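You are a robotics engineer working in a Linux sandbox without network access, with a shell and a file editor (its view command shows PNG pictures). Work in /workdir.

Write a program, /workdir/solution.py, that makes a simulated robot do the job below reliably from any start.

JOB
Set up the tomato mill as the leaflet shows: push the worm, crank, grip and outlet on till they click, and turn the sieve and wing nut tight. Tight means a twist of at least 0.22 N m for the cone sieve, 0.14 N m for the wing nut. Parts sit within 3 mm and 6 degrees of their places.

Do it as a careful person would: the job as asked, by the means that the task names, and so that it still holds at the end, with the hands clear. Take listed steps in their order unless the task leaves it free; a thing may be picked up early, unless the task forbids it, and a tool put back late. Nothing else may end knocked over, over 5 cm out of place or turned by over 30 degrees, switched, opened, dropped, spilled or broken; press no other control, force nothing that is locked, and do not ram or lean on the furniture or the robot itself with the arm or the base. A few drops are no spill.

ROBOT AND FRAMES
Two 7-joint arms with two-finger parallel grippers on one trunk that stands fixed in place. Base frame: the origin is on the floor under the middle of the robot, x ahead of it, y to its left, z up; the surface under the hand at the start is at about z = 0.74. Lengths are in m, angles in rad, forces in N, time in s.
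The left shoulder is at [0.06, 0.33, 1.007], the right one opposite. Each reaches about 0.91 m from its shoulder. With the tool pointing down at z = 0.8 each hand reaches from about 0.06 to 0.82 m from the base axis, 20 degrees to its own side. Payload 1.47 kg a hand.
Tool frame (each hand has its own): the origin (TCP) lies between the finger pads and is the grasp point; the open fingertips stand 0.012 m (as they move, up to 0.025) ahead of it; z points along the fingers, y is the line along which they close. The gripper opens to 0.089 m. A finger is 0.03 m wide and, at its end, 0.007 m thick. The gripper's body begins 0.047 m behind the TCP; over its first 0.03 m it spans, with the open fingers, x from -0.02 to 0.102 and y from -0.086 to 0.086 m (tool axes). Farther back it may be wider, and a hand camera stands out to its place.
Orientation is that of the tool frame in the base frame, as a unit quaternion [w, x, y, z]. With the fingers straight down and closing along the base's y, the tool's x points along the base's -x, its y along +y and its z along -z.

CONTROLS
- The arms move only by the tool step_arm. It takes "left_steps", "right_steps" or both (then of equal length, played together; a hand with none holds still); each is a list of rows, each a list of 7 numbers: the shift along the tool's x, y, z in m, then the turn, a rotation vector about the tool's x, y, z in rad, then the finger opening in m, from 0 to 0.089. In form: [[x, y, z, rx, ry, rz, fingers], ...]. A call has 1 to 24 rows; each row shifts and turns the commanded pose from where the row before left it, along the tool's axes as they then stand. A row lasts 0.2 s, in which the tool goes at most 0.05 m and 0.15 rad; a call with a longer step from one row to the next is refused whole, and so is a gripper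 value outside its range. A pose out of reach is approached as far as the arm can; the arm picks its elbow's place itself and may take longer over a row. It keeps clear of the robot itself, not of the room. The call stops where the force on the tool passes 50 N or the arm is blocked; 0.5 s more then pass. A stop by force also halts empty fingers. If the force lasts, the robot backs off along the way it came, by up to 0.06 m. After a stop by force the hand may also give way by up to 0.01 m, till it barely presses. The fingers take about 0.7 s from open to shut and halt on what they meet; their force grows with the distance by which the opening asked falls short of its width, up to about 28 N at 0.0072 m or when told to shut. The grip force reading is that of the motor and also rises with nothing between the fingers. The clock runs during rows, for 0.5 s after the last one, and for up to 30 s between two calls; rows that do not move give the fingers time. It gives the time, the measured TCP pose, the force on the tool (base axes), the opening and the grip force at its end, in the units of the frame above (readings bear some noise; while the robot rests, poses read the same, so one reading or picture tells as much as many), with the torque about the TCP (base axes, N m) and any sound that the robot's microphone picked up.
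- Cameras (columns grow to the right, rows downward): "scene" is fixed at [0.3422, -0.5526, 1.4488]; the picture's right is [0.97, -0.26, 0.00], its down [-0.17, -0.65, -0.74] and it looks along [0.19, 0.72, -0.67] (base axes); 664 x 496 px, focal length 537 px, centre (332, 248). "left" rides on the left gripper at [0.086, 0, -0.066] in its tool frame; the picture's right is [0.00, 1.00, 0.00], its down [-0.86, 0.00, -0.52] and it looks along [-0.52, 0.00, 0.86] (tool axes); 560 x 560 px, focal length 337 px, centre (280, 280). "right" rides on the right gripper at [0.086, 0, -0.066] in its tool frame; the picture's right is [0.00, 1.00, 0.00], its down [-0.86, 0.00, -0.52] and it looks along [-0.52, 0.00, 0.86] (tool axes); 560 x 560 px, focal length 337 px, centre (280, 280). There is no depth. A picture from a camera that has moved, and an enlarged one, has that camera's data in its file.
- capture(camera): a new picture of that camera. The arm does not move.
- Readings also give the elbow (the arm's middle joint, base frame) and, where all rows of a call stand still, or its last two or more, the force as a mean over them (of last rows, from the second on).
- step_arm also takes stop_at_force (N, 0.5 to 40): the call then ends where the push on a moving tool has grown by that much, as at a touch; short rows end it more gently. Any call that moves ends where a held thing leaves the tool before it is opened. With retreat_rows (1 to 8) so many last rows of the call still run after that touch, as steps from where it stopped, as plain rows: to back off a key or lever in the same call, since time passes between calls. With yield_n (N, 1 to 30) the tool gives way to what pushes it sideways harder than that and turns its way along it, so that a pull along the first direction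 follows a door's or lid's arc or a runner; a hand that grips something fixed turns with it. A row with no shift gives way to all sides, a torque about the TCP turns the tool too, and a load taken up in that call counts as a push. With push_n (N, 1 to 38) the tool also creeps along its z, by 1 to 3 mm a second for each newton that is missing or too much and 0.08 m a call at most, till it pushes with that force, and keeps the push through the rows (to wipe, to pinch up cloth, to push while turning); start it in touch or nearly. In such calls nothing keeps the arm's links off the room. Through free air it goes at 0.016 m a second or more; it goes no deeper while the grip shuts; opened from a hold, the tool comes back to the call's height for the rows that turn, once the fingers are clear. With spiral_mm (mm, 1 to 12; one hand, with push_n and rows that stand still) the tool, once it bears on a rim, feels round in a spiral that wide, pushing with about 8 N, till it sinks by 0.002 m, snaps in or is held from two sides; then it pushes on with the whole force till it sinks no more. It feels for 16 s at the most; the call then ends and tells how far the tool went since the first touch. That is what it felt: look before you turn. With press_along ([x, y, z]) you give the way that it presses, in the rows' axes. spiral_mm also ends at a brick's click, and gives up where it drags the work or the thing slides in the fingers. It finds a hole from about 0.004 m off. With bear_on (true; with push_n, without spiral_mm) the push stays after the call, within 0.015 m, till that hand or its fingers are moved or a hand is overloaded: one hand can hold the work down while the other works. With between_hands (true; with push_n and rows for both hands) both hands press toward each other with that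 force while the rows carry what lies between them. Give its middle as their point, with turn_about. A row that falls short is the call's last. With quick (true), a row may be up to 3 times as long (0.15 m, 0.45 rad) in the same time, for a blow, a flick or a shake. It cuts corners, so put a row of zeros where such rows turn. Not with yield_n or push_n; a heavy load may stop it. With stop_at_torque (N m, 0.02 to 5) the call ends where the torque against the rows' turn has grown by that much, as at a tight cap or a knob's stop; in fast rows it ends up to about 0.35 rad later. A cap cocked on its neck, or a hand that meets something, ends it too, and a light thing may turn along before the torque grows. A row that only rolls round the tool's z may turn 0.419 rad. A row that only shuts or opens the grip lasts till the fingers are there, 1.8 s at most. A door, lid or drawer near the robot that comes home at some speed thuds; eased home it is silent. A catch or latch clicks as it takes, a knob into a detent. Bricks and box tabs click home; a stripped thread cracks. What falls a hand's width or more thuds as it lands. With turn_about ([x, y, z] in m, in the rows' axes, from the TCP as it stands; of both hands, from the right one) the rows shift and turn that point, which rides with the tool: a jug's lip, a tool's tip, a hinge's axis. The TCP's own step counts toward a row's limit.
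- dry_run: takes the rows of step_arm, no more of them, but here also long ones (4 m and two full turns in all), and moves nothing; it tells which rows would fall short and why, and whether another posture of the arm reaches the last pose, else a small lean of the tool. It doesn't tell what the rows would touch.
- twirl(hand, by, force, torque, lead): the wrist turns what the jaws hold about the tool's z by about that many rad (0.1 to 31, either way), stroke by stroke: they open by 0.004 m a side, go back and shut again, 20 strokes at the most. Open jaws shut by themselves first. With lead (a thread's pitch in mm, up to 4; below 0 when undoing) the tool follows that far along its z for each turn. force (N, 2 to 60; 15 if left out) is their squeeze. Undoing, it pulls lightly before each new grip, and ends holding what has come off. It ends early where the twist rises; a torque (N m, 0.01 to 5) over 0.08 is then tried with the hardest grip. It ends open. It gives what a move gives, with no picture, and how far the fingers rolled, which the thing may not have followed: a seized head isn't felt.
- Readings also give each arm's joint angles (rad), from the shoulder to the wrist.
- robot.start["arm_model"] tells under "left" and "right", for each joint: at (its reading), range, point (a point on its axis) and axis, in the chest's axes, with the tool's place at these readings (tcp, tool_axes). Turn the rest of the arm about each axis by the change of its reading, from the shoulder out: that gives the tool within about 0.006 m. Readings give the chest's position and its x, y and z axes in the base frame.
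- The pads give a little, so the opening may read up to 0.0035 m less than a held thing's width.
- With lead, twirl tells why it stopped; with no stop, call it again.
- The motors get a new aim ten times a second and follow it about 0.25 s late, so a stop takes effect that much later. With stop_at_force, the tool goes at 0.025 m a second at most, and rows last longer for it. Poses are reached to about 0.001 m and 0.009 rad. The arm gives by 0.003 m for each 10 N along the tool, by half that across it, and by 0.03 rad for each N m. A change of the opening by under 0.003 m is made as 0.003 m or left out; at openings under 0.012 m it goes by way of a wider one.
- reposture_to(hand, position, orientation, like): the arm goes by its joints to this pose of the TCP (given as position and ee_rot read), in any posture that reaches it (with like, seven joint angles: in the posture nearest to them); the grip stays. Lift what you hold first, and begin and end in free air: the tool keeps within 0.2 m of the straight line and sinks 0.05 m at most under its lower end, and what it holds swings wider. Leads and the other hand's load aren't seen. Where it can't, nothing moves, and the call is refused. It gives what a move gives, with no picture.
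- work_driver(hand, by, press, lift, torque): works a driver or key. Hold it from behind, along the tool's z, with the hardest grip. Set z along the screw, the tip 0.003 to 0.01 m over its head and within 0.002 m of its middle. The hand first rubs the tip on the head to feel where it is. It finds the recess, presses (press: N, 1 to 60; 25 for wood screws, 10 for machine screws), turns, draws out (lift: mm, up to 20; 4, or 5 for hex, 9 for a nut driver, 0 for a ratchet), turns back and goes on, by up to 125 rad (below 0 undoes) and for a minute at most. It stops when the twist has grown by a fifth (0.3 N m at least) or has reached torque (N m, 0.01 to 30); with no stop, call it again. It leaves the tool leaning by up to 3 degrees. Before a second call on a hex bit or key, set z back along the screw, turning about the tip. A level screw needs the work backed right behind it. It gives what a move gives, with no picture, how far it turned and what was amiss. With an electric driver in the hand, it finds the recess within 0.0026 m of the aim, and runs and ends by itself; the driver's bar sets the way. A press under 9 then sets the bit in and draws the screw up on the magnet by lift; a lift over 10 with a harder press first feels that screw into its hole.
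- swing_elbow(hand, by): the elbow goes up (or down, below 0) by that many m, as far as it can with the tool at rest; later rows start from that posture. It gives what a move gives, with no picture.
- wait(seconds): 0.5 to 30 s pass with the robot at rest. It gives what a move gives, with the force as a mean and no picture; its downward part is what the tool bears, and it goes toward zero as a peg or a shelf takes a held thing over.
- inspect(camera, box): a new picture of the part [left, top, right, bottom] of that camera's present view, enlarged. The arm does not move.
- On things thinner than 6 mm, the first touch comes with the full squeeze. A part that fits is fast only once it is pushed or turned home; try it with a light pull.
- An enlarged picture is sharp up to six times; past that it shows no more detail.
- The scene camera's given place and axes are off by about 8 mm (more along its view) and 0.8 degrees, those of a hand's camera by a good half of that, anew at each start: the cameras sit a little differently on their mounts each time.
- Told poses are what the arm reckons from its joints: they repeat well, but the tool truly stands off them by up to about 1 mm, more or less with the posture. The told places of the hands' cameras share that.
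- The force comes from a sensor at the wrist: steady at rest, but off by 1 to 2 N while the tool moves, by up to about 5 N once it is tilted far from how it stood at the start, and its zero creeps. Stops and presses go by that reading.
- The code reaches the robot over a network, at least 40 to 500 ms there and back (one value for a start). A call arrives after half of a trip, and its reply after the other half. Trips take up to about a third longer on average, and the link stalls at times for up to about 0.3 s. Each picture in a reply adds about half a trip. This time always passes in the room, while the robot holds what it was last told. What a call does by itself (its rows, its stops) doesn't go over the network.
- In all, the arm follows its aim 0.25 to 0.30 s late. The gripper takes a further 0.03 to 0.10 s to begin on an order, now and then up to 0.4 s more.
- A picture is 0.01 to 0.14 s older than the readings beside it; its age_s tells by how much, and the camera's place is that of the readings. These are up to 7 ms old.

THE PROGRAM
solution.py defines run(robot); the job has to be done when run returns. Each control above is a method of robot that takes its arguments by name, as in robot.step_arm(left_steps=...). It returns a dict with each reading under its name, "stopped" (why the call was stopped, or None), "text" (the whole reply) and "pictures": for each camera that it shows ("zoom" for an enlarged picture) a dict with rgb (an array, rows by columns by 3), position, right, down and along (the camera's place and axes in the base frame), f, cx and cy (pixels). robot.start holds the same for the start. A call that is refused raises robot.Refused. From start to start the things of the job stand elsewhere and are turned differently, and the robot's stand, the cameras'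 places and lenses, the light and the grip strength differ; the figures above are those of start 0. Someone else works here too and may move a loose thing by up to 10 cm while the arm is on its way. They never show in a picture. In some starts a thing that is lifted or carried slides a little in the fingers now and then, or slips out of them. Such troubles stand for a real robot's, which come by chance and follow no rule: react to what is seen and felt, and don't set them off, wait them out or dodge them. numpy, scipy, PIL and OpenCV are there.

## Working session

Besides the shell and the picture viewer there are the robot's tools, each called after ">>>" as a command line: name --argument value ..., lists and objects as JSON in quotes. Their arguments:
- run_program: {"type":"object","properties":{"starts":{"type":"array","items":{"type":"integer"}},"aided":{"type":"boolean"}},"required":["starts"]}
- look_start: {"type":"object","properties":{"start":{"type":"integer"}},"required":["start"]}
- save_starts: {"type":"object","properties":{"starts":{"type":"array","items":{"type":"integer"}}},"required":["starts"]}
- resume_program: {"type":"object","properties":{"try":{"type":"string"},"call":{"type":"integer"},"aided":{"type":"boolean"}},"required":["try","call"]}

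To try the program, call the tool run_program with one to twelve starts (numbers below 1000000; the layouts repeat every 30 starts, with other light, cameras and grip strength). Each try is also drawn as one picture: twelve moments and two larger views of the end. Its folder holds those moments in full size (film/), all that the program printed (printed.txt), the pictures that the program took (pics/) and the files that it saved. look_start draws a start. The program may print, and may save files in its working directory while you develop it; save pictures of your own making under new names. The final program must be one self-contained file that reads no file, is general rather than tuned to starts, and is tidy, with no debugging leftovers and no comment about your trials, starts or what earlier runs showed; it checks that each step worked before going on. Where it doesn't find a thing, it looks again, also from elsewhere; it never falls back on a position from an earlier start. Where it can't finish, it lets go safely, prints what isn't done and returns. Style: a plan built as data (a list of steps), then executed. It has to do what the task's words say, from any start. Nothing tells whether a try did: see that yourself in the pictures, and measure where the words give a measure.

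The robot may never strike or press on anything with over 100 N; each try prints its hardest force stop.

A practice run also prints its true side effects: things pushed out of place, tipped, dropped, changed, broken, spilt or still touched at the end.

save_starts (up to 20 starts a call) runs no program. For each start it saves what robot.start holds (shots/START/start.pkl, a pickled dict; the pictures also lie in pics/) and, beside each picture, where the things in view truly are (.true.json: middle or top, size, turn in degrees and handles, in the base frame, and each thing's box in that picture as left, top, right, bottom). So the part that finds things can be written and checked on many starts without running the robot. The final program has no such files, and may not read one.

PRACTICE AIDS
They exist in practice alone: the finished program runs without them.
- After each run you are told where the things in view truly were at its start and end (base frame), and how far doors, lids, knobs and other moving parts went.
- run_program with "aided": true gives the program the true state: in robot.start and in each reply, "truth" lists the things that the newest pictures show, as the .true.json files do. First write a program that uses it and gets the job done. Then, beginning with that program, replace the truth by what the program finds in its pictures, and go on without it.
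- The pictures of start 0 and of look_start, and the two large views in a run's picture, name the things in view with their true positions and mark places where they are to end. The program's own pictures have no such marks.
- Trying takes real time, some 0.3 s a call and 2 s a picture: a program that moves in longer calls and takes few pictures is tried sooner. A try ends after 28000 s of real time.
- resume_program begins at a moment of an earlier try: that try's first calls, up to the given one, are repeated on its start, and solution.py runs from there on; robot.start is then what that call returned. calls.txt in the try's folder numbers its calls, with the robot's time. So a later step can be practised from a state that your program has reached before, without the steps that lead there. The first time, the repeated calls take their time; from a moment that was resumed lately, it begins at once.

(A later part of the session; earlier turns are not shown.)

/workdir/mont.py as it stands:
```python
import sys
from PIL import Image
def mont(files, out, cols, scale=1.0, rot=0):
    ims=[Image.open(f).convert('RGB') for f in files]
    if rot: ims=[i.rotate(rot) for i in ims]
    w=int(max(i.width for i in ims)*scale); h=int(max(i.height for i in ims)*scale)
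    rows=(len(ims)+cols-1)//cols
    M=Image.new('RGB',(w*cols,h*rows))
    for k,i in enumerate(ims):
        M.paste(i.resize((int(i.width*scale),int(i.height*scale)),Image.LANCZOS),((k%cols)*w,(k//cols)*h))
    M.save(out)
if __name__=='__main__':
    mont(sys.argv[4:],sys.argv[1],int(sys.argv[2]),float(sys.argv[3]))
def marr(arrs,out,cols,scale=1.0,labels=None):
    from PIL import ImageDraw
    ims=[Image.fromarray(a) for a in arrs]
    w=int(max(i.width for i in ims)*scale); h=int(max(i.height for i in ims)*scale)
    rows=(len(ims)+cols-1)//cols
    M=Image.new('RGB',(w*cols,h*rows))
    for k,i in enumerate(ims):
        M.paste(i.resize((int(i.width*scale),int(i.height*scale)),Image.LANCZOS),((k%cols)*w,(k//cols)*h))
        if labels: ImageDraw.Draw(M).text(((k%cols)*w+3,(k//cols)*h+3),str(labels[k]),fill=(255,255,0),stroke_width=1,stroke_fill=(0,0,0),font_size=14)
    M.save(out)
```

```bash
cd /workdir; cat devtail.py; cat full.py; cat mk.sh; cat e3.py
```

```text
# ======== development harness
import sys,pickle,time,traceback,types
from PIL import Image
NC=[0]; T00=time.time()
def P(*a): print(f'[{NC[0]:3d}]',*a)
_call=Rig.call
def _logged(self,control,**kw):
    t=time.time()
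    try: r=_call(self,control,**kw)
    except Setback as e: P('REFUSED',e); raise
    NC[0]+=1
    if VERB and control not in('capture','inspect'):
        h=kw.get('hand') or next((h for h in HANDS if h+'_steps' in kw),None) or getattr(self,'_h','left'); self._h=h
        o={k:v for k,v in kw.items() if k not in('hand','position','orientation','like','left_steps','right_steps')}
        extra=''
        if 'like' in kw: extra='dq %.2f'%np.abs(self.joints(h)-kw['like']).max()+f' like={np.array(kw["like"])} q={self.joints(h)}'
        snd=[l for l in r['text'].split('\n') if not l.startswith(('t:','left_','right_','chest','truth'))]
        print(f'    {NC[0]} t={r["t"]} {control} {h[0]} {o or ""} p={(self.tool(h)[:3,3]-ORG)*1000} F={self.force(h)} M={self.torque(h)} g={self.gap(h)*1000:.1f}/{r[h+"_gripper_force"]} {extra} {"STOP" if r["stopped"] else ""} {" | ".join(snd)[:700]}')
    return r
Rig.call=_logged
_pic=Rig.picture; META=[]
def _pic2(self,hand,*a,**k):
    v=_pic(self,hand,*a,**k)
    if v is not None:
        META.append(dict(n=NC[0],hand=hand,eye=dict(v.eye.__dict__),gap=v.gap,told=v.told,f=v.f,centre=v.centre)); pickle.dump(META,open('meta.pkl','wb')); self.last=v
    return v
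Rig.picture=_pic2
VERB=True; ORG=np.zeros(3)
def draw(v,shape,T,im=None,things=(),n=400):
    im=v.rgb.copy() if im is None else im
    s=Sight(v,shape,lambda x:inverse(v.camera)@T,v.cover(things),n); _,px,n,c=s.trace(0); su=s.support(0)
    for p,k in zip(px,su): cv2.circle(im,tuple(np.round(p*16).astype(int).tolist()),10,(0,255,0) if k>0.4 else (0,80,255),-1,cv2.LINE_AA,4)
    return im
def saveim(im,name): Image.fromarray(im).save(f'{NC[0]:03d}_{name}.jpg',quality=88)
BYNAME={p.name:p for p in PARTS}
def snapshot(b,tag):
    shapes={id(v):k for k,v in globals().items() if isinstance(v,Shape)}
    r=b.rig
    pickle.dump(dict(n=NC[0],start=START[0],eyes={h:e.__dict__ for h,e in r.eyes.items()},asked=r.asked,trim=r.trim,readings={k:v for k,v in r.readings.items() if k!='pictures'},mill=b.mill,fixtures=[(shapes[id(s)],T) for s,T in b.fixtures],poses={p.name:T for p,T in b.poses.items()},held={h:(v[0].name,)+tuple(v[1:]) for h,v in b.held.items()},mounted=[p.name for p in getattr(b,'mounted',[])],homes=b.homes,spun={p.name:T for p,T in b.spun.items()},taken={p.name:T for p,T in b.taken_from.items()},clicked=r.clicked),open(f'state_{NC[0]}.pkl','wb')); P('SNAPSHOT',tag,f'real {time.time()-T00:.0f}s cpu {time.process_time():.0f}s')
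START=[None]
def begin(robot,state=None,cls=None):
    sys.stdout=open('log.txt','w',buffering=1); np.set_printoptions(precision=2,suppress=True,linewidth=220)
    cls=cls or globals().get('Fitter',Lookout)
    if state is None:
        START[0]={k:v for k,v in robot.start.items()}; return cls(Rig(robot))
    S=pickle.load(open(state,'rb')); START[0]=S['start']; NC[0]=S['n']
    rig=Rig(types.SimpleNamespace(start=S['start'])); rig.robot=robot; [rig.eyes[h].__dict__.update(S['eyes'][h]) for h in HANDS]; rig.asked,rig.trim=S['asked'],S['trim']; rig.readings=S['readings']
    b=cls(rig); b.mill=S['mill']; b.fixtures=[(globals()[k],T) for k,T in S['fixtures']]; b.poses={BYNAME[k]:T for k,T in S['poses'].items()}; b.held={h:(BYNAME[v[0]],)+v[1:] for h,v in S['held'].items()}; b.mounted=[BYNAME[k] for k in S['mounted']]
    ORG[:]=b.mill[:3,3]; b.floor=TABLE; b.homes=S.get('homes',{}); b.spun={BYNAME[k]:T for k,T in S.get('spun',{}).items()}; b.taken_from={BYNAME[k]:T for k,T in S.get('taken',{}).items()}; rig.clicked=S.get('clicked',False)
    return b
def rel(b,T,ref=np.eye(4)):
    R=b.mill@ref; return np.r_[(b.mill[:3,:3].T@(T[:3,3]-R[:3,3]))*1000,np.degrees(Rotation.from_matrix(T[:3,:3]@R[:3,:3].T).as_rotvec())]
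_cl=Lookout.close_look
def _cl2(self,hand,part,guess,*a):
    s,T=_cl(self,hand,part,guess,*a); r=self.rig
    P('close_look',hand,part.name,round(float(s),2),(apply(T,part.shape.middle))*1000,'moved',np.array(apart(T,guess))*(1000,57.3))
    if 'zoom' in r.readings['pictures']: saveim(draw(View(r.readings['pictures']['zoom'],r.eyes[hand],r.gap(hand)),part.shape,T,things=self.things(part)),'look_'+part.name.replace(' ',''))
    return s,T
Lookout.close_look=_cl2
def truth(b,name):
    for t in (b.rig.readings.get('truth') or {}).get('things',[]) if isinstance(b.rig.readings.get('truth'),dict) else b.rig.readings.get('truth') or []:
        if t['name'].endswith(name): P('TRUTH',t['name'],(np.array(t['centre'])-ORG)*1000,'yaw',t['yaw'],'tilt',t['tilt'],{k:v for k,v in t.items() if k not in('name','centre','size','yaw','tilt','foot_top_z','box')})
def shot(b,hand,name,point=None,radius=None):
    v=b.rig.picture(hand,point,radius)
    if v is not None: saveim(v.rgb,name)
    return v
def scene(b,name,p=(0,0,0),r=0.12):
    c=START[0]['pictures']['scene']; d=apply(b.mill,p)-c['position']; z=d@c['along']; u,v=c['cx']+c['f']*(d@c['right'])/z,c['cy']+c['f']*(d@c['down'])/z; h=r*c['f']/z
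    saveim(b.rig.call('inspect',camera='scene',box=[int(u-h),int(v-h*.75),int(u+h),int(v+h*.75)])['pictures']['zoom']['rgb'],name); META.append(None)
_ll=Carrier.look_at_load
def _ll2(self,hand,*a,**k):
    part,T0=self.held[hand]; s=_ll(self,hand,*a,**k); v=self.rig.last
    if hand in self.held:
        T=self.held[hand][1]; P('load',part.name,s,'change in tool',untwist(T@inverse(T0))*np.repeat((1000,57.3),3),'middle',(apply(v.tool@T,part.shape.middle)-ORG)*1000)
        saveim(draw(v,part.shape,v.tool@T),'load_'+part.name.replace(' ','')); truth(self,part.name)
    return s
Carrier.look_at_load=_ll2

def _desc(a):
    if isinstance(a,Part): return a.name
    if isinstance(a,Way): return 'Way(inf)' if not np.isfinite(a.cost) else 'Way(%.2f %s w%.0f tilt%.0f at %s z %s)'%(a.cost,a.hand,a.grasp.width*1000,np.degrees(angle_of(-a.grasp.tool[:3,2],Z)),np.round((a.place[:3,3]-ORG)*1000),a.tools[0][:3,2])
    if isinstance(a,(tuple,list)): return '('+' '.join(map(_desc,a))+')'
    if isinstance(a,(str,bool,np.bool_)) or a is None: return str(a)
    return '.'
def _trace(cls,name,enter=True):
    f=getattr(cls,name)
    def g(self,*a,**k):
        t=time.process_time()
        if enter: P('>',name,_desc(a)[:80])
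        out=f(self,*a,**k)
        if not enter or out is not None: P('<',name,_desc(a)[:60],_desc(out),'cpu %.1f'%(time.process_time()-t))
        return out
    setattr(cls,name,g)
for _n in 'set_aside pick put_down line_up slide put_on lead_on true_up click tighten check search'.split(): _trace(Fitter,_n)
for _n in 'handling turning_way glance boxed_in'.split(): _trace(Fitter,_n,False)
_som=Fitter.see_on_mill
def _som2(self,part,**k):
    try: _som(self,part,**k)
    finally:
        v=self.rig.last; T=self.poses.get(part,self.seat_of(part)); s=Sight(v,part.shape,lambda x:inverse(v.camera)@T,v.cover(self.things(part)),300).support(0); off=inverse(self.seat_of(part))@T
        P('on mill',part.name,'%.2f'%(s.sum()/(len(s)+10)),len(s),off[:3,3]*1000,'tilt %.1f roll %.1f'%(np.degrees(angle_of(off[:3,2],Z)),np.degrees(roll_of(off))),'middle',(apply(T,part.shape.middle)-ORG)*1000); truth(self,part.name)
        saveim(draw(v,part.shape,T,things=self.things(part)),'on_'+part.name.replace(' ',''))
Fitter.see_on_mill=_som2
_tw=Rig.twisting
def _tw2(self,h,T):
    t=_tw(self,h,T); P('twist %.3f'%t); return t
Rig.twisting=_tw2
def run(robot):
    b=begin(robot)
    steps(b,0,99,8)
    carry_out(b,LAST)
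#!/bin/bash
cd /workdir; cat src/[0-8]*.py devtail.py $1 > solution.py; python -m py_compile solution.py
def run(robot):
    b,r=resume(robot,'063_start7',729)
    b.search(GRIP,b.poses[GRIP])
    steps(b,GRIP,GRIP,5)
```

```bash
cd /workdir; grep -n "STOP" runs/070_start49/log.txt | grep -v "stop_at_force': 4}\|torque" | cut -c1-330 | head -30; grep -n "SNAPSHOT" runs/070_start49/log.txt | cut -c1-100; cat sh
```

```text
45:    50 t=111.5 step_arm l  p=[-219.44  124.11  -38.43] F=[ 0.1 -0.1  0.3] M=[0.01 0.   0.  ] g=56.0/0.1  STOP left joints allow a turn about the tool's z of: [2.793, -4.189] | the left forearm leant on something, up to 142 N | hardest press of base, trunk or arm so far: 139 N | stops so far: 1 | stopped in row 1 (left hand): 
46:    51 t=113.4 step_arm l {'stop_at_force': 5} p=[-218.94  125.31  -38.83] F=[ 0.2 -0.1  0.4] M=[0.01 0.   0.  ] g=56.0/0.2  STOP left joints allow a turn about the tool's z of: [2.793, -4.189] | the left forearm leant on something, up to 30 N | hardest press of base, trunk or arm so far: 139 N | stops so far: 2 | stopped in 
47:    52 t=114.5 step_arm l  p=[-217.84  126.81  -40.43] F=[ 0.  -0.2  0.4] M=[ 0.03 -0.02 -0.01] g=56.0/0.1  STOP left joints allow a turn about the tool's z of: [2.793, -4.189] | the left forearm leant on something, up to 33 N | hardest press of base, trunk or arm so far: 139 N | stops so far: 3 | stopped in row 1 (left hand)
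63:    62 t=144.0 step_arm l  p=[-196.77  118.21  -71.14] F=[ 0.9 -0.2  3.4] M=[ 0.02 -0.3  -0.04] g=56.0/0.0  STOP left joints allow a turn about the tool's z of: [6.109, -2.443] | hardest press of base, trunk or arm so far: 139 N | stops so far: 4, the hardest at 72 N | stopped in row 11 (left hand): the force on the tool pass
64:    63 t=145.2 step_arm l {'stop_at_force': 5} p=[-197.57  118.01  -72.24] F=[-0.4  0.   4.1] M=[ 0.11 -0.26  0.02] g=56.0/0.1  STOP left joints allow a turn about the tool's z of: [6.109, -2.443] | hardest press of base, trunk or arm so far: 139 N | stops so far: 4, the hardest at 72 N | stopped in row 2 (left hand): the for
65:    64 t=146.4 step_arm l  p=[-193.47  116.82  -67.94] F=[ 0.2 -0.5  2.9] M=[ 0.04 -0.3  -0.08] g=56.0/0.1  STOP left joints allow a turn about the tool's z of: [6.109, -2.443] | hardest press of base, trunk or arm so far: 139 N | stops so far: 5, the hardest at 74 N | stopped in row 3 (left hand): the force on the tool passe
185:    152 t=334.9 step_arm r {'push_n': 3.3002436134729796, 'press_along': [0.5075535126412593, -0.005789949821536468, 0.8616007824315058], 'spiral_mm': 3} p=[ -2.44 -74.29  -1.19] F=[-0.5  1.7 -0.8] M=[-0.17 -0.04 -0.01] g=28.1/27.9  STOP right joints allow a turn about the tool's z of: [5.411, -0.698] | the right tool went s
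243:    195 t=416.4 step_arm r {'stop_at_force': 5} p=[   0.66 -103.08    5.37] F=[ 0.5  1.4 -0.1] M=[-0.21  0.    0.04] g=11.6/0.1  STOP right joints allow a turn about the tool's z of: [5.061, -2.443] | hardest press of base, trunk or arm so far: 139 N | stops so far: 5, the hardest at 74 N | stopped in row 12 (right hand): th
839:    611 t=1261.0 step_arm l {'push_n': 5.701403413713965, 'press_along': [-0.8847415465212107, -0.016651663077379433, 0.46578441147811506], 'spiral_mm': 3} p=[  4.26 181.86   9.54] F=[0.4 0.7 0.7] M=[ 0.13 -0.04 -0.06] g=40.9/28.0  STOP left joints allow a turn about the tool's z of: [4.712, -1.745] | the left tool went sinc
27:[ 37] SNAPSHOT survey done real 245s cpu 44s
49:[ 52] SNAPSHOT setback real 369s cpu 63s
67:[ 64] SNAPSHOT setback real 472s cpu 82s
89:[ 79] SNAPSHOT setback real 561s cpu 105s
149:[124] SNAPSHOT worm done real 706s cpu 128s
193:[156] SNAPSHOT bush done real 790s cpu 137s
257:[208] SNAPSHOT crank done real 928s cpu 156s
376:[296] SNAPSHOT setback real 1171s cpu 171s
407:[317] SNAPSHOT setback real 1230s cpu 178s
444:[340] SNAPSHOT setback real 1306s cpu 187s
477:[362] SNAPSHOT setback real 1365s cpu 197s
512:[386] SNAPSHOT setback real 1416s cpu 206s
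543:[406] SNAPSHOT setback real 1467s cpu 215s
574:[426] SNAPSHOT setback real 1505s cpu 222s
602:[444] SNAPSHOT wing nut done real 1545s cpu 228s
688:[498] SNAPSHOT grip done real 1692s cpu 273s
805:[585] SNAPSHOT sieve done real 1928s cpu 312s
853:[621] SNAPSHOT outlet done real 1987s cpu 322s
893:[649] SNAPSHOT hopper done real 2041s cpu 335s
936:[680] SNAPSHOT pusher done real 2092s cpu 345s
1015:[736] SNAPSHOT cup done real 2194s cpu 379s
1058:[768] SNAPSHOT dish done real 2238s cpu 387s
1088:[792] SNAPSHOT cup done real 2263s cpu 390s
#!/bin/bash
# sh run first last [width]: the log between two calls, shortened
awk -v a=$2 -v b=$3 '{ if (match($0,/^\[ *[0-9]+\]/)) n=substr($0,2,RLENGTH-2)+0; else if (match($0,/^ +[0-9]+ t=/)) n=$1+0; if (n>=a && n<=b) print }' /workdir/runs/$1/log.txt | sed -e 's/ t=[0-9.]*//' -e 's/M=\[[^]]*\] //' -e 's/like=.*\] *\(STOP\)\?/\1/' -e 's/\(left\|right\) joints allow[^]]*\]//' -e "s/'press_along': \[[^]]*\],\?//" -e 's/\([0-9]\.[0-9][0-9]\)[0-9]*/\1/g' -e 's/  */ /g' -e 's/step_arm/s/;s/reposture_to/rp/' | cut -c1-${4:-150}
```

```bash
cd /workdir; sed -n 28,90p runs/070_start49/log.txt | sed -e 's/\(left\|right\) joints allow[^]]*\]//' | cut -c1-620; echo; grep -c "leant\|hardest press" runs/*/log.txt | grep -v ":0"
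```

```text
[ 37] ===== push the worm in till it clicks
[ 37] > put_on (worm)
[ 37] < boxed_in (worm) () cpu 15.2
[ 37] < handling (worm . . ()) (Way(0.37 left w40 tilt90 at [-241.   10. -106.] z [-0.26  0.01 -0.97]) Way(0.20 left w40 tilt90 at [ -0. -35.  -0.] z [ 0.  0. -1.])) cpu 0.5
[ 37] > pick (worm Way(0.37 left w40 tilt90 at [-241.   10. -106.] z [-0.26  0.01 -0.97]))
    38 t=98.0 reposture_to r  p=[-191.1  -321.99  260.82] F=[ 0.2  2.  -0.5] M=[-0.15  0.    0.05] g=88.7/0.0 dq 0.01 like=[ 0.74 -0.85 -0.75  2.29  0.38  1.61 -2.53] q=[ 0.74 -0.85 -0.76  2.29  0.38  1.6  -2.52]  
    39 t=99.2 wait r {'seconds': 0.5} p=[-191.7  -321.29  260.62] F=[ 0.   2.1 -0.6] M=[-0.15  0.    0.05] g=88.7/0.2   
    40 t=100.6 step_arm l  p=[-126.07  290.4   185.26] F=[0.1 0.2 0.3] M=[-0.01  0.04 -0.02] g=56.0/0.1   
    41 t=102.3 reposture_to l  p=[-220.21  120.67  -35.22] F=[0.1 0.1 0.5] M=[-0.02 -0.01  0.  ] g=56.0/0.1 dq 0.01 like=[ 0.04 -0.33  0.46  2.73  0.3   0.97 -1.34] q=[ 0.05 -0.33  0.45  2.73  0.3   0.98 -1.34]  
    42 t=103.5 wait l {'seconds': 0.5} p=[-220.21  120.87  -35.33] F=[0.4 0.1 0.4] M=[-0.01  0.03  0.01] g=56.0/0.1   
[ 43] close_look left worm 0.63 [262.7  191.27 765.57] moved [ 5.04 89.81]
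[ 44] < glance (left) False cpu 0.1
[ 46] close_look right dish 0.75 [405.56 242.77 756.79] moved [6.88 0.27]
[ 47] close_look right worm 0.56 [263.82 200.86 766.2 ] moved [5.25 1.38]
[ 48] close_look right crank 0.67 [346.84 -25.72 751.56] moved [4.21 0.02]
[ 49] close_look right wing nut 0.63 [ 400.69 -111.7   752.1 ] moved [3.75 0.53]
[ 49] < glance (right) False cpu 1.8
    50 t=111.5 step_arm l  p=[-219.44  124.11  -38.43] F=[ 0.1 -0.1  0.3] M=[0.01 0.   0.  ] g=56.0/0.1  STOP  | the left forearm leant on something, up to 142 N | hardest press of base, trunk or arm so far: 139 N | stops so far: 1 | stopped in row 1 (left hand): the arm was blocked (forearm on something outside); the commanded pose is now the measured one
    51 t=113.4 step_arm l {'stop_at_force': 5} p=[-218.94  125.31  -38.83] F=[ 0.2 -0.1  0.4] M=[0.01 0.   0.  ] g=56.0/0.2  STOP  | the left forearm leant on something, up to 30 N | hardest press of base, trunk or arm so far: 139 N | stops so far: 2 | stopped in row 1 (left hand): the arm was blocked (forearm on something outside); the commanded pose is now the measured one
    52 t=114.5 step_arm l  p=[-217.84  126.81  -40.43] F=[ 0.  -0.2  0.4] M=[ 0.03 -0.02 -0.01] g=56.0/0.1  STOP  | the left forearm leant on something, up to 33 N | hardest press of base, trunk or arm so far: 139 N | stops so far: 3 | stopped in row 1 (left hand): the arm was blocked (forearm on something outside); the commanded pose is now the measured one
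push the worm in till it clicks: the left fingers did not get where they should close
[ 52] SNAPSHOT setback real 369s cpu 63s
[ 52] > put_on (worm)
[ 52] < boxed_in (worm) () cpu 14.8
[ 52] < handling (worm . . ()) (Way(0.38 left w40 tilt90 at [-241.    5. -105.] z [-0.26  0.01 -0.97]) Way(0.26 left w40 tilt90 at [ -0. -35.  -0.] z [ 0.  0. -1.])) cpu 0.3
[ 52] > pick (worm Way(0.38 left w40 tilt90 at [-241.    5. -105.] z [-0.26  0.01 -0.97]))
    53 t=133.9 reposture_to l  p=[-219.93  116.11  -33.63] F=[ 0.2 -0.1  0.4] M=[ 0.03  0.01 -0.01] g=56.0/0.1 dq 0.03 like=[ 0.72 -0.3  -0.23  2.73  0.06  0.94  2.02] q=[ 0.7  -0.3  -0.2   2.72  0.06  0.95  2.02]  the left forearm leant on something, up to 9 N | hardest press of base, trunk or arm so far: 139 N | stops so far: 3
    54 t=135.1 wait l {'seconds': 0.5} p=[-219.83  116.11  -33.63] F=[ 0.1 -0.1  0.4] M=[ 0.02  0.   -0.01] g=56.0/0.0   hardest press of base, trunk or arm so far: 139 N | stops so far: 3
[ 55] close_look left worm 0.65 [262.72 196.74 766.04] moved [ 5.67 90.54]
[ 56] < glance (left) False cpu 0.1
[ 58] close_look right dish 0.72 [405.6  242.77 756.77] moved [6.89 0.32]
[ 59] close_look right worm 0.54 [263.79 200.4  766.63] moved [ 9.29 88.89]
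[ 60] close_look right crank 0.66 [346.86 -25.81 751.6 ] moved [4.14 0.04]
[ 61] close_look right wing nut 0.64 [ 400.75 -111.76  752.1 ] moved [3.71 0.6 ]
[ 61] < glance (right) False cpu 2.5
    62 t=144.0 step_arm l  p=[-196.77  118.21  -71.14] F=[ 0.9 -0.2  3.4] M=[ 0.02 -0.3  -0.04] g=56.0/0.0  STOP  | hardest press of base, trunk or arm so far: 139 N | stops so far: 4, the hardest at 72 N | stopped in row 11 (left hand): the force on the tool passed its limit at 72 N (the readings are from after the stop); the commanded pose is now the measured one
    63 t=145.2 step_arm l {'stop_at_force': 5} p=[-197.57  118.01  -72.24] F=[-0.4  0.   4.1] M=[ 0.11 -0.26  0.02] g=56.0/0.1  STOP  | hardest press of base, trunk or arm so far: 139 N | stops so far: 4, the hardest at 72 N | stopped in row 2 (left hand): the force on the tool changed by as much as was asked; the commanded pose now lies on the row's line, as far along as the tool got
    64 t=146.4 step_arm l  p=[-193.47  116.82  -67.94] F=[ 0.2 -0.5  2.9] M=[ 0.04 -0.3  -0.08] g=56.0/0.1  STOP  | hardest press of base, trunk or arm so far: 139 N | stops so far: 5, the hardest at 74 N | stopped in row 3 (left hand): the force on the tool passed its limit at 74 N (the readings are from after the stop); the commanded pose is now the measured one
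push the worm in till it clicks: the left fingers did not get where they should close
[ 64] SNAPSHOT setback real 472s cpu 82s
[ 64] > put_on (worm)
[ 64] < boxed_in (worm) () cpu 15.8
[ 64] < handling (worm . . ()) (Way(0.53 left w40 tilt90 at [-241.   11. -103.] z [-0.27  0.01 -0.96]) Way(0.34 left w40 tilt90 at [ -0. -35.  -0.] z [-0.26  0.   -0.97])) cpu 0.4
[ 64] < handling (worm . . (hopper outlet cup pusher grip bush sieve dish cra (Way(0.53 left w40 tilt90 at [-241.   11. -103.] z [-0.27  0.01 -0.96]) Way(0.34 left w40 tilt90 at [ -0. -35.  -0.] z [-0.26  0.   -0.97])) cpu 0.3
[ 64] > pick (worm Way(0.53 left w40 tilt90 at [-241.   11. -103.] z [-0.27  0.01 -0.96]))
    65 t=166.4 step_arm l {'stop_at_force': 8} p=[-192.17  116.79  -12.84] F=[ 1.2 -0.9  0.6] M=[ 0.05 -0.05 -0.12] g=56.0/0.1    | hardest press of base, trunk or arm so far: 139 N | stops so far: 5, the hardest at 74 N
    66 t=167.6 reposture_to l  p=[-205.66  115.07  -16.64] F=[ 0.7 -0.6  0.9] M=[ 0.05 -0.07 -0.06] g=56.0/0.0 dq 0.01 like=[ 0.49  0.36 -0.18  2.1   0.29  1.69  1.74] q=[ 0.48  0.36 -0.16  2.1   0.29  1.69  1.74]  hardest press of base, trunk or arm so far: 139 N | stops so far: 5, the hardest at 74 N
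    67 t=169.4 reposture_to l  p=[-219.07  122.57  -33.74] F=[-0.2  0.   0.7] M=[ 0.01 -0.06  0.  ] g=56.0/0.0 dq 0.01 like=[ 0.43 -0.29  0.04  2.73  0.16  0.96  1.91] q=[ 0.42 -0.3   0.05  2.73  0.16  0.96  1.91]  hardest press of base, trunk or arm so far: 139 N | stops so far: 5, the hardest at 74 N
    68 t=170.6 wait l {'seconds': 0.5} p=[-218.97  122.47  -33.64] F=[-0.1 -0.2  0.5] M=[ 0.03 -0.04 -0.01] g=56.0/0.1   hardest press of base, trunk or arm so far: 139 N | stops so far: 5, the hardest at 74 N
[ 69] close_look left worm 0.65 [262.76 196.73 766.31] moved [0.26 0.41]
[ 70] < glance (left) False cpu 0.2
[ 72] close_look right dish 0.29 [406.87 236.67 756.82] moved [3.38 0.08]
[ 73] close_look right worm 0.54 [263.86 200.2  766.75] moved [3.64 1.36]
[ 74] close_look right crank 0.65 [346.87 -25.86 751.58] moved [4.11 0.05]
[ 75] close_look right wing nut 0.63 [ 400.79 -111.8   752.1 ] moved [3.69 0.61]
[ 75] > search (dish .)
    76 t=177.7 reposture_to l  p=[-138.17  120.4   187.41] F=[ 0.2  0.1 -0.1] M=[0.02 0.02 0.02] g=56.0/0.1 dq 0.01 like=[ 0.22 -0.53  0.46  2.31 -0.33  1.37  1.74] q=[ 0.22 -0.53  0.46  2.3  -0.32  1.38  1.74]  hardest press of base, trunk or arm so far: 139 N | stops so far: 5, the hardest at 74 N
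    77 t=178.9 wait l {'seconds': 0.5} p=[-138.57  120.8   186.71] F=[ 0.1  0.  -0.1] M=[0.02 0.01 0.01] g=56.0/0.0   hardest press of base, trunk or arm so far: 139 N | stops so far: 5, the hardest at 74 N
[ 79] close_look left dish 0.89 [409.78 237.66 756.98] moved [0.48 0.11]
[ 79] < glance (right) True cpu 4.0
push the worm in till it clicks: a part has been moved
[ 79] SNAPSHOT setback real 561s cpu 105s
[ 79] > put_on (worm)

runs/056_start4/log.txt:137
runs/070_start49/log.txt:589
```

View /workdir/runs/070_start49/film.png

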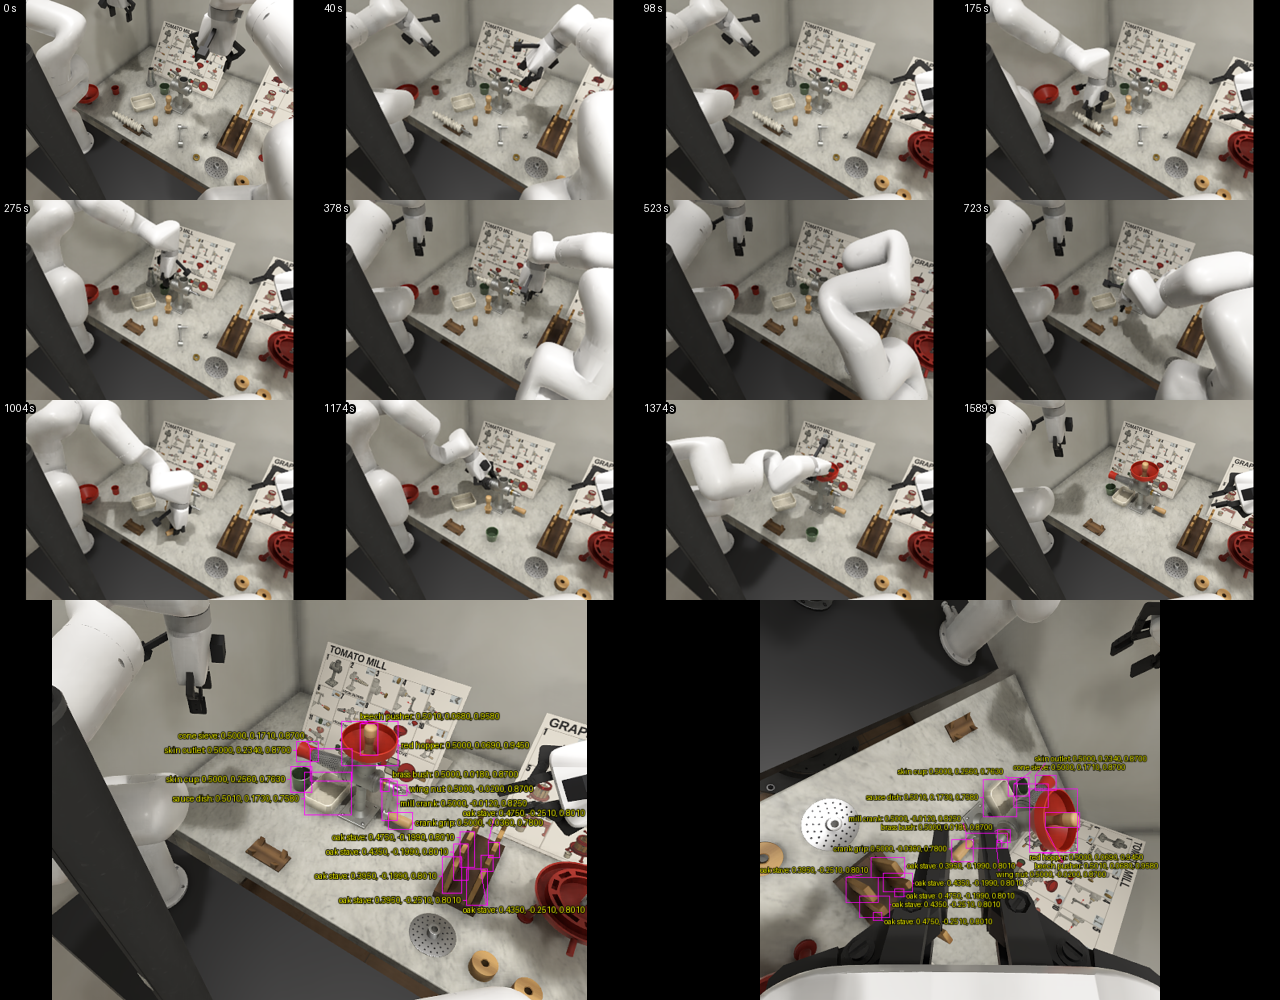

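```bash
cd /workdir; cat src/32_find.py; grep -n "leant" runs/056_start4/log.txt | head -2 | cut -c1-500; echo; echo "close looks that turned a part by >8 deg (runs 06x-070):"; grep -h "close_look" runs/0[67]*/log.txt | sed -e 's/.*close_look//' | awk '{s=$0; sub(/.*moved \[/,"",s); sub(/\]/,"",s); split(s,a," "); if (a[2]>8) print $2}' | sort | uniq -c
```

```text
# ---------------------------------------------------------------- finding shapes

def nudged(T, x, about=(0, 0, 0)):
    """T shifted and turned along the base's axes by six numbers, about a point of its own."""
    pivot = apply(T, about)
    return pose(pivot + x[:3]) @ turn(x[3:6]) @ pose(-pivot) @ T


def likeness(view, colour):
    """How near each pixel's hue is to a colour (0 to 1); a paler or deeper shade counts for less."""
    colour = np.float32(colour)
    off = tones(view.rgb, 1.2)[..., 1:] - view.eye.grey - colour
    shade = (off @ colour / (colour @ colour + 0.001))[..., None] * colour
    return np.exp(-0.5 * ((off - 0.4 * shade) ** 2).sum(-1) / (0.035 + 0.12 * np.linalg.norm(colour)) ** 2)


WAYS = 12   # edges are told apart by so many directions


@functools.lru_cache(maxsize=4)
def edge_maps(view):
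    """How well each pixel suits an edge of each direction, beyond the clutter round it."""
    slope, maps = view.slope(1), []
    size = (slope ** 2).sum(-1)
    for angle in np.arange(WAYS) * np.pi / WAYS:
        square_on = (slope @ np.float32([np.cos(angle), np.sin(angle)])) ** 2 / (size + 1e-9)
        near = cv2.GaussianBlur(cv2.dilate(square_on ** 6 * size / (size + 3), np.ones((3, 3))), (0, 0), 0.8)
        maps.append(near - 0.6 * cv2.GaussianBlur(near, (0, 0), 7))
    return np.array(maps)


class Chart:
    """A picture made ready for a search: its edges, without those of the things that are known."""

    def __init__(self, view, things):
        self.view = view
        free = np.ones(view.rgb.shape[:2], np.uint8)
        cover = view.cover(things)
        for triangle in np.round(view.project(cover[cover[:, :, 2].min(1) > 0.006])).astype(np.int32):
            cv2.fillConvexPoly(free, triangle, 0)
        self.free = cv2.erode(free, np.ones((7, 7)), borderValue=0).astype(np.float32)
        self.edges = edge_maps(view) * self.free

    def pixels(self, points, shifts):
        """Flat pixel numbers of base-frame points for each shift over the counter: shifts by points."""
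        to_camera = inverse(self.view.camera)
        seen, moved = apply(to_camera, points).astype(np.float32), (shifts @ to_camera[:3, :2].T).astype(np.float32)
        scale = self.view.f / np.maximum(seen[:, 2] + moved[:, 2:], 0.01)
        column, row = (np.clip((seen[:, k] + moved[:, k:k + 1]) * scale + float(self.view.centre[k] + 0.5),
                               0, int(self.view.size[k]) - 1).astype(np.int32) for k in (0, 1))
        return row * int(self.view.size[0]) + column

    def votes(self, shape, T, shifts, hues):
        """For the shape at T, moved by each shift: how well the picture shows it, and how much could show."""
        local = inverse(self.view.camera) @ T
        edge, part, normals, _ = shape.outline(inverse(local)[:3, 3], 70)
        points, front = shape.on_edges(edge, part), shape.front(local)
        keep = ~hidden(apply(local, points), front)
        points, normals = points[keep], normals[keep] @ local[:3, :3].T
        way = np.round(np.arctan2(normals[:, 1], normals[:, 0]) * WAYS / np.pi).astype(np.int32) % WAYS
        pixels = self.pixels(apply(T, points), shifts)
        votes = self.edges.take(pixels + way * self.free.size).mean(1)
        if hues is not None:
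            votes *= 0.15 + hues.take(self.pixels(apply(T, shape.dots), shifts)).mean(1)
        return votes, self.free.take(pixels[:, ::2]).mean(1)


def sweep(charts, shape, rests, area, colour=None, count=4, step=0.003):
    """Tries the shape in each of its rests all over an area of the counter; gives the likeliest poses."""
    grid = np.stack(np.meshgrid(*[np.arange(low, high, step) for low, high in zip(*area)], indexing="ij"), -1)
    spots = grid.reshape(-1, 2)
    hues = [None if colour is None else likeness(chart.view, colour) for chart in charts]
    middle, busy = apply(rests[0], shape.middle)[None], []
    for chart, hue in zip(charts, hues):
        marks = chart.edges.max(0) * (1 if hue is None else cv2.dilate(hue, np.ones((5, 5))))
        width = 2 * int(min(shape.radius, 0.04) * chart.view.f / (chart.view.camera[2, 3] - TABLE)) + 1
        busy.append(cv2.blur(marks, (width, width)).ravel()[chart.pixels(middle, spots)[:, 0]] > 0.04)
    worth = np.flatnonzero(np.any(busy, 0))
    _, patches = np.unique(np.floor(spots[worth] / 0.15), axis=0, return_inverse=True)
    best, which = np.zeros(len(spots)), np.zeros(len(spots), int)
    for patch in np.unique(patches):
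        cells = worth[patches == patch]
        centre = spots[cells].mean(0)
        useful = [k for k in range(len(charts)) if busy[k][cells].any()]
        for number, rest in enumerate(rests):
            votes, seen = np.sum([charts[k].votes(shape, shift(*centre) @ rest, spots[cells] - centre, hues[k])
                                  for k in useful], 0)
            score = votes / (seen + 0.6)
            which[cells[score > best[cells]]] = number
            best[cells] = np.maximum(best[cells], score)
    around = ndimage.maximum_filter(best.reshape(grid.shape[:2]), int(np.clip(shape.radius, 0.02, 0.06) / step)).ravel()
    peaks = np.flatnonzero((best == around) & (best > 0.5 * best.max()))
    return [shift(*spots[k]) @ rests[which[k]] for k in peaks[np.argsort(-best[peaks])][:count]]


def settle(views, shape, T, spread, reaches, things=(), count=400, play=0.4 * MM):
    """The pose near T at which the shape fits the pictures, and the share of its edges that they bear out.

    Each picture's place may be off by play.
    """
    def place(view, k):
        to_camera = inverse(view.camera)
        return lambda x: to_camera @ pose(x[6 + 3 * k:9 + 3 * k]) @ nudged(T, x, shape.middle)

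    sights = [Sight(view, shape, place(view, k), view.cover(things), count) for k, view in enumerate(views)]
    x, support = fit(sights, np.r_[spread, np.full(3 * len(views), play)], reaches)
    return nudged(T, x, shape.middle), support


def calibrate(eyes, views, mill, reaches):
    """Sets both eyes right by pictures of the mill and of their own fingers; gives the mill's pose."""
    def own_numbers(eye, x):
        return x[6 + 9 * eyes.index(eye):][:9]

    def fingers_in(view):
        return lambda x: inverse(view.eye.mount @ twist(own_numbers(view.eye, x)[:6]))

    def mill_in(view, k):
        to_tool, to_camera = inverse(view.tool), fingers_in(view)
        return lambda x: (to_camera(x) @ to_tool @ pose(x[24 + 3 * k:][:3] - own_numbers(view.eye, x)[6:])
                          @ nudged(mill, x))

    sights = [Sight(view, MILL, mill_in(view, k), view.cover()) for k, view in enumerate(views)]
    own = [Sight(view, fingers(view.gap), fingers_in(view), knuckles(view.gap).front(inverse(view.eye.mount)))
           for view in views]
    spread = MM * np.r_[10, 10, 0.01, 0.01, 0.01, 10, np.tile((4, 4, 8, 10, 10, 10, 0.6, 0.6, 0.6), 2),
                        np.full(3 * len(views), 0.3)]
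    x, _ = fit(own, spread, [reach / 2 for reach in reaches if reach > 2])
    x, _ = fit(sights + own, spread, reaches, x)
    for eye in eyes:
        eye.mount, eye.offset = eye.mount @ twist(own_numbers(eye, x)[:6]), eye.offset + own_numbers(eye, x)[6:]
    return nudged(mill, x)


def examine(views, part, guess, things, reaches):
    """Fits a resting part near a guess; gives a score from its edges and colour, and its pose."""
    fits = [settle(views, part.shape, start, freedom(part, start), reaches, things, 600 if part is WORM else 300)
            for start in screwed_on(part, guess)]
    T, support = max(fits, key=lambda entry: entry[1])
    hues = []
    for view in views:
        dots = apply(inverse(view.camera) @ T, part.shape.dots)
        pixels = view.project(dots)
        column, row = pixels[view.shows(pixels) & ~hidden(dots, view.cover(things))].astype(int).T
        hues += list(likeness(view, part.colour)[row, column])
    return support * min(1, 0.3 + 1.4 * sum(hues) / (len(hues) + 1)), T


def candidates(views, part, things, area, usual):
    """Poses at which the pictures seem to show the part, with their scores, the best first."""
    guesses = sweep([Chart(view, things) for view in views], part.shape, rests_of(part, usual), area, part.colour)
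    return sorted((examine(views, part, guess, things, (5, 3, 2)) for guess in guesses), key=lambda entry: -entry[0])


def screwed_on(part, T):
    """Poses that look much like T: the worm's flights fit again when it is screwed along."""
    if part is not WORM:
        return [T]
    return [T @ shift(z=0.02 * turns) @ turn(Z * 2 * np.pi * turns) for turns in np.linspace(-1, 1, 9)]


def end_for_end(part, T):
    """The poses with its ends swapped that a resting part may have instead of T."""
    if part is WORM:    # turned over about a crest, its flights fit again
        return [T @ shift(z=0.204) @ turn(X * np.pi)]
    if abs(T[2, 2]) < 0.2 and part.sides != 1:
        return [nudged(T, np.r_[0, 0, 0, np.pi * Z], part.shape.middle)]
    if abs(T[2, 2]) > 0.99 and np.array_equal(part.ups[-1], -Z):
        return [nudged(T, np.r_[0, 0, 0, np.pi * X], part.shape.middle)]
    return []


def freedom(part, T):
    """How far a resting part may be from where it seems to be, in each of six ways."""
    if abs(T[2, 2]) > 0.999:
        return 0.005, 0.005, 0.0003, 1e-4, 1e-4, 0.2 if part.sides else 1e-4
    lean = {WORM: 0.03, CRANK: 0.002}.get(part, 0.05) + 0.2 * np.abs(T[:2, 2]) * (part is NUT)
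    return 0.005, 0.005, 0.002 if part is WORM else 0.0007, *lean, 0.2


258:    564 t=808.6 reposture_to l  p=[-361.87  238.75  272.59] F=[0.5 0.6 2.4] M=[-0.29  0.17  0.03] g=23.9/27.8 dq 0.78 like=[-0.54 -1.71  0.47  2.39  0.24  1.82  1.08] q=[ 0.23 -1.28  0.48  2.4  -0.17  1.77  1.81] STOP the left forearm leant on something, up to 67 N | hardest press of base, trunk or arm so far: 43 N | stops so far: 1 | stopped (left hand): the arm was blocked (forearm on something outside); the commanded pose is now the measured one
265:    571 t=816.2 reposture_to l  p=[-342.46  230.79  303.37] F=[0.9 0.7 3.3] M=[-0.45  0.31  0.08] g=23.9/27.8 dq 0.26 like=[ 0.12 -1.33  0.69  2.43 -0.32  1.68  2.31] q=[ 0.38 -1.11  0.57  2.36 -0.42  1.79  2.5 ] STOP the left forearm leant on something, up to 20 N | hardest press of base, trunk or arm so far: 43 N | stops so far: 2 | stopped (left hand): the arm was blocked; the commanded pose is now the measured one

close looks that turned a part by >8 deg (runs 06x-070):
      1 bush
      2 grip
     25 wing
     29 worm
```

```bash
cd /workdir; grep "on mill wing" runs/070_start49/log.txt | cut -c1-140; ls runs/070_start49/*on_wingnut*; python mont.py v/a.jpg 4 0.55 $(ls runs/070_start49/*on_wingnut* | sed -n '1,4p') $(ls runs/070_start49/*on_wingnut* | tail -4)
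```

```text
[233] on mill wing nut 0.73 206 [-0.08  2.61  3.67] tilt 0.3 roll -129.0 middle [  2.41 -92.62   0.01]
[293] on mill wing nut 0.72 164 [0.46 1.53 3.47] tilt 0.4 roll 50.6 middle [  1.36 -92.43  -0.53]
[296] on mill wing nut 0.63 146 [ 0.19 -0.27  5.15] tilt 0.7 roll 50.6 middle [ -0.44 -94.09  -0.33]
[297] on mill wing nut 0.64 146 [ 0.26 -0.25  5.21] tilt 0.6 roll 50.7 middle [ -0.41 -94.16  -0.38]
[312] on mill wing nut 0.72 198 [-1.06  1.86  1.53] tilt 0.4 roll 51.3 middle [  1.71 -90.49   1.  ]
[317] on mill wing nut 0.63 146 [ 0.32 -0.38  5.05] tilt 0.6 roll 50.6 middle [ -0.56 -94.    -0.45]
[318] on mill wing nut 0.63 146 [ 0.36 -0.35  5.15] tilt 0.5 roll 50.7 middle [ -0.52 -94.1   -0.47]
[333] on mill wing nut 0.72 201 [-0.61  2.28  1.08] tilt 0.4 roll 51.3 middle [  2.06 -90.03   0.51]
[340] on mill wing nut 0.64 146 [ 0.23 -0.18  5.15] tilt 0.8 roll 50.5 middle [ -0.36 -94.1   -0.39]
[341] on mill wing nut 0.64 146 [ 0.32 -0.14  5.22] tilt 0.8 roll 50.5 middle [ -0.33 -94.17  -0.48]
[357] on mill wing nut 0.71 199 [-0.89  1.99  1.53] tilt 0.3 roll 51.3 middle [  1.82 -90.49   0.84]
[362] on mill wing nut 0.63 146 [ 0.21 -0.28  5.28] tilt 0.7 roll 50.6 middle [ -0.46 -94.22  -0.35]
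[363] on mill wing nut 0.63 146 [ 0.29 -0.23  5.36] tilt 0.7 roll 50.6 middle [ -0.41 -94.31  -0.43]
[383] on mill wing nut 0.69 150 [-1.7   1.06  2.42] tilt 1.3 roll 51.0 middle [  1.11 -91.37   1.58]
[386] on mill wing nut 0.63 146 [ 0.2  -0.25  5.16] tilt 0.6 roll 50.6 middle [ -0.44 -94.11  -0.33]
[387] on mill wing nut 0.64 146 [ 0.29 -0.25  5.2 ] tilt 0.7 roll 50.6 middle [ -0.43 -94.15  -0.43]
[403] on mill wing nut 0.70 159 [-0.4   1.05  2.64] tilt 0.4 roll 50.5 middle [  0.87 -91.59   0.32]
[406] on mill wing nut 0.64 145 [ 0.56 -0.46  5.05] tilt 0.6 roll 50.7 middle [ -0.63 -94.    -0.69]
[407] on mill wing nut 0.64 145 [ 0.53 -0.51  5.01] tilt 0.7 roll 50.7 middle [ -0.64 -93.95  -0.65]
[423] on mill wing nut 0.72 166 [0.29 1.53 3.44] tilt 0.5 roll 50.5 middle [  1.35 -92.4   -0.38]
[426] on mill wing nut 0.64 146 [ 0.38 -0.36  5.04] tilt 0.7 roll 50.6 middle [ -0.53 -93.99  -0.53]
[427] on mill wing nut 0.64 145 [ 0.45 -0.35  5.  ] tilt 0.7 roll 50.6 middle [ -0.52 -93.95  -0.59]
[444] on mill wing nut 0.72 202 [-0.88  1.84  1.18] tilt 0.5 roll 51.3 middle [  1.67 -90.13   0.78]
runs/070_start49/233_on_wingnut.jpg
runs/070_start49/293_on_wingnut.jpg
runs/070_start49/296_on_wingnut.jpg
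runs/070_start49/297_on_wingnut.jpg
runs/070_start49/312_on_wingnut.jpg
runs/070_start49/317_on_wingnut.jpg
runs/070_start49/318_on_wingnut.jpg
runs/070_start49/333_on_wingnut.jpg
runs/070_start49/340_on_wingnut.jpg
runs/070_start49/341_on_wingnut.jpg
runs/070_start49/357_on_wingnut.jpg
runs/070_start49/362_on_wingnut.jpg
runs/070_start49/363_on_wingnut.jpg
runs/070_start49/383_on_wingnut.jpg
runs/070_start49/386_on_wingnut.jpg
runs/070_start49/387_on_wingnut.jpg
runs/070_start49/403_on_wingnut.jpg
runs/070_start49/406_on_wingnut.jpg
runs/070_start49/407_on_wingnut.jpg
runs/070_start49/423_on_wingnut.jpg
runs/070_start49/426_on_wingnut.jpg
runs/070_start49/427_on_wingnut.jpg
runs/070_start49/444_on_wingnut.jpg
```

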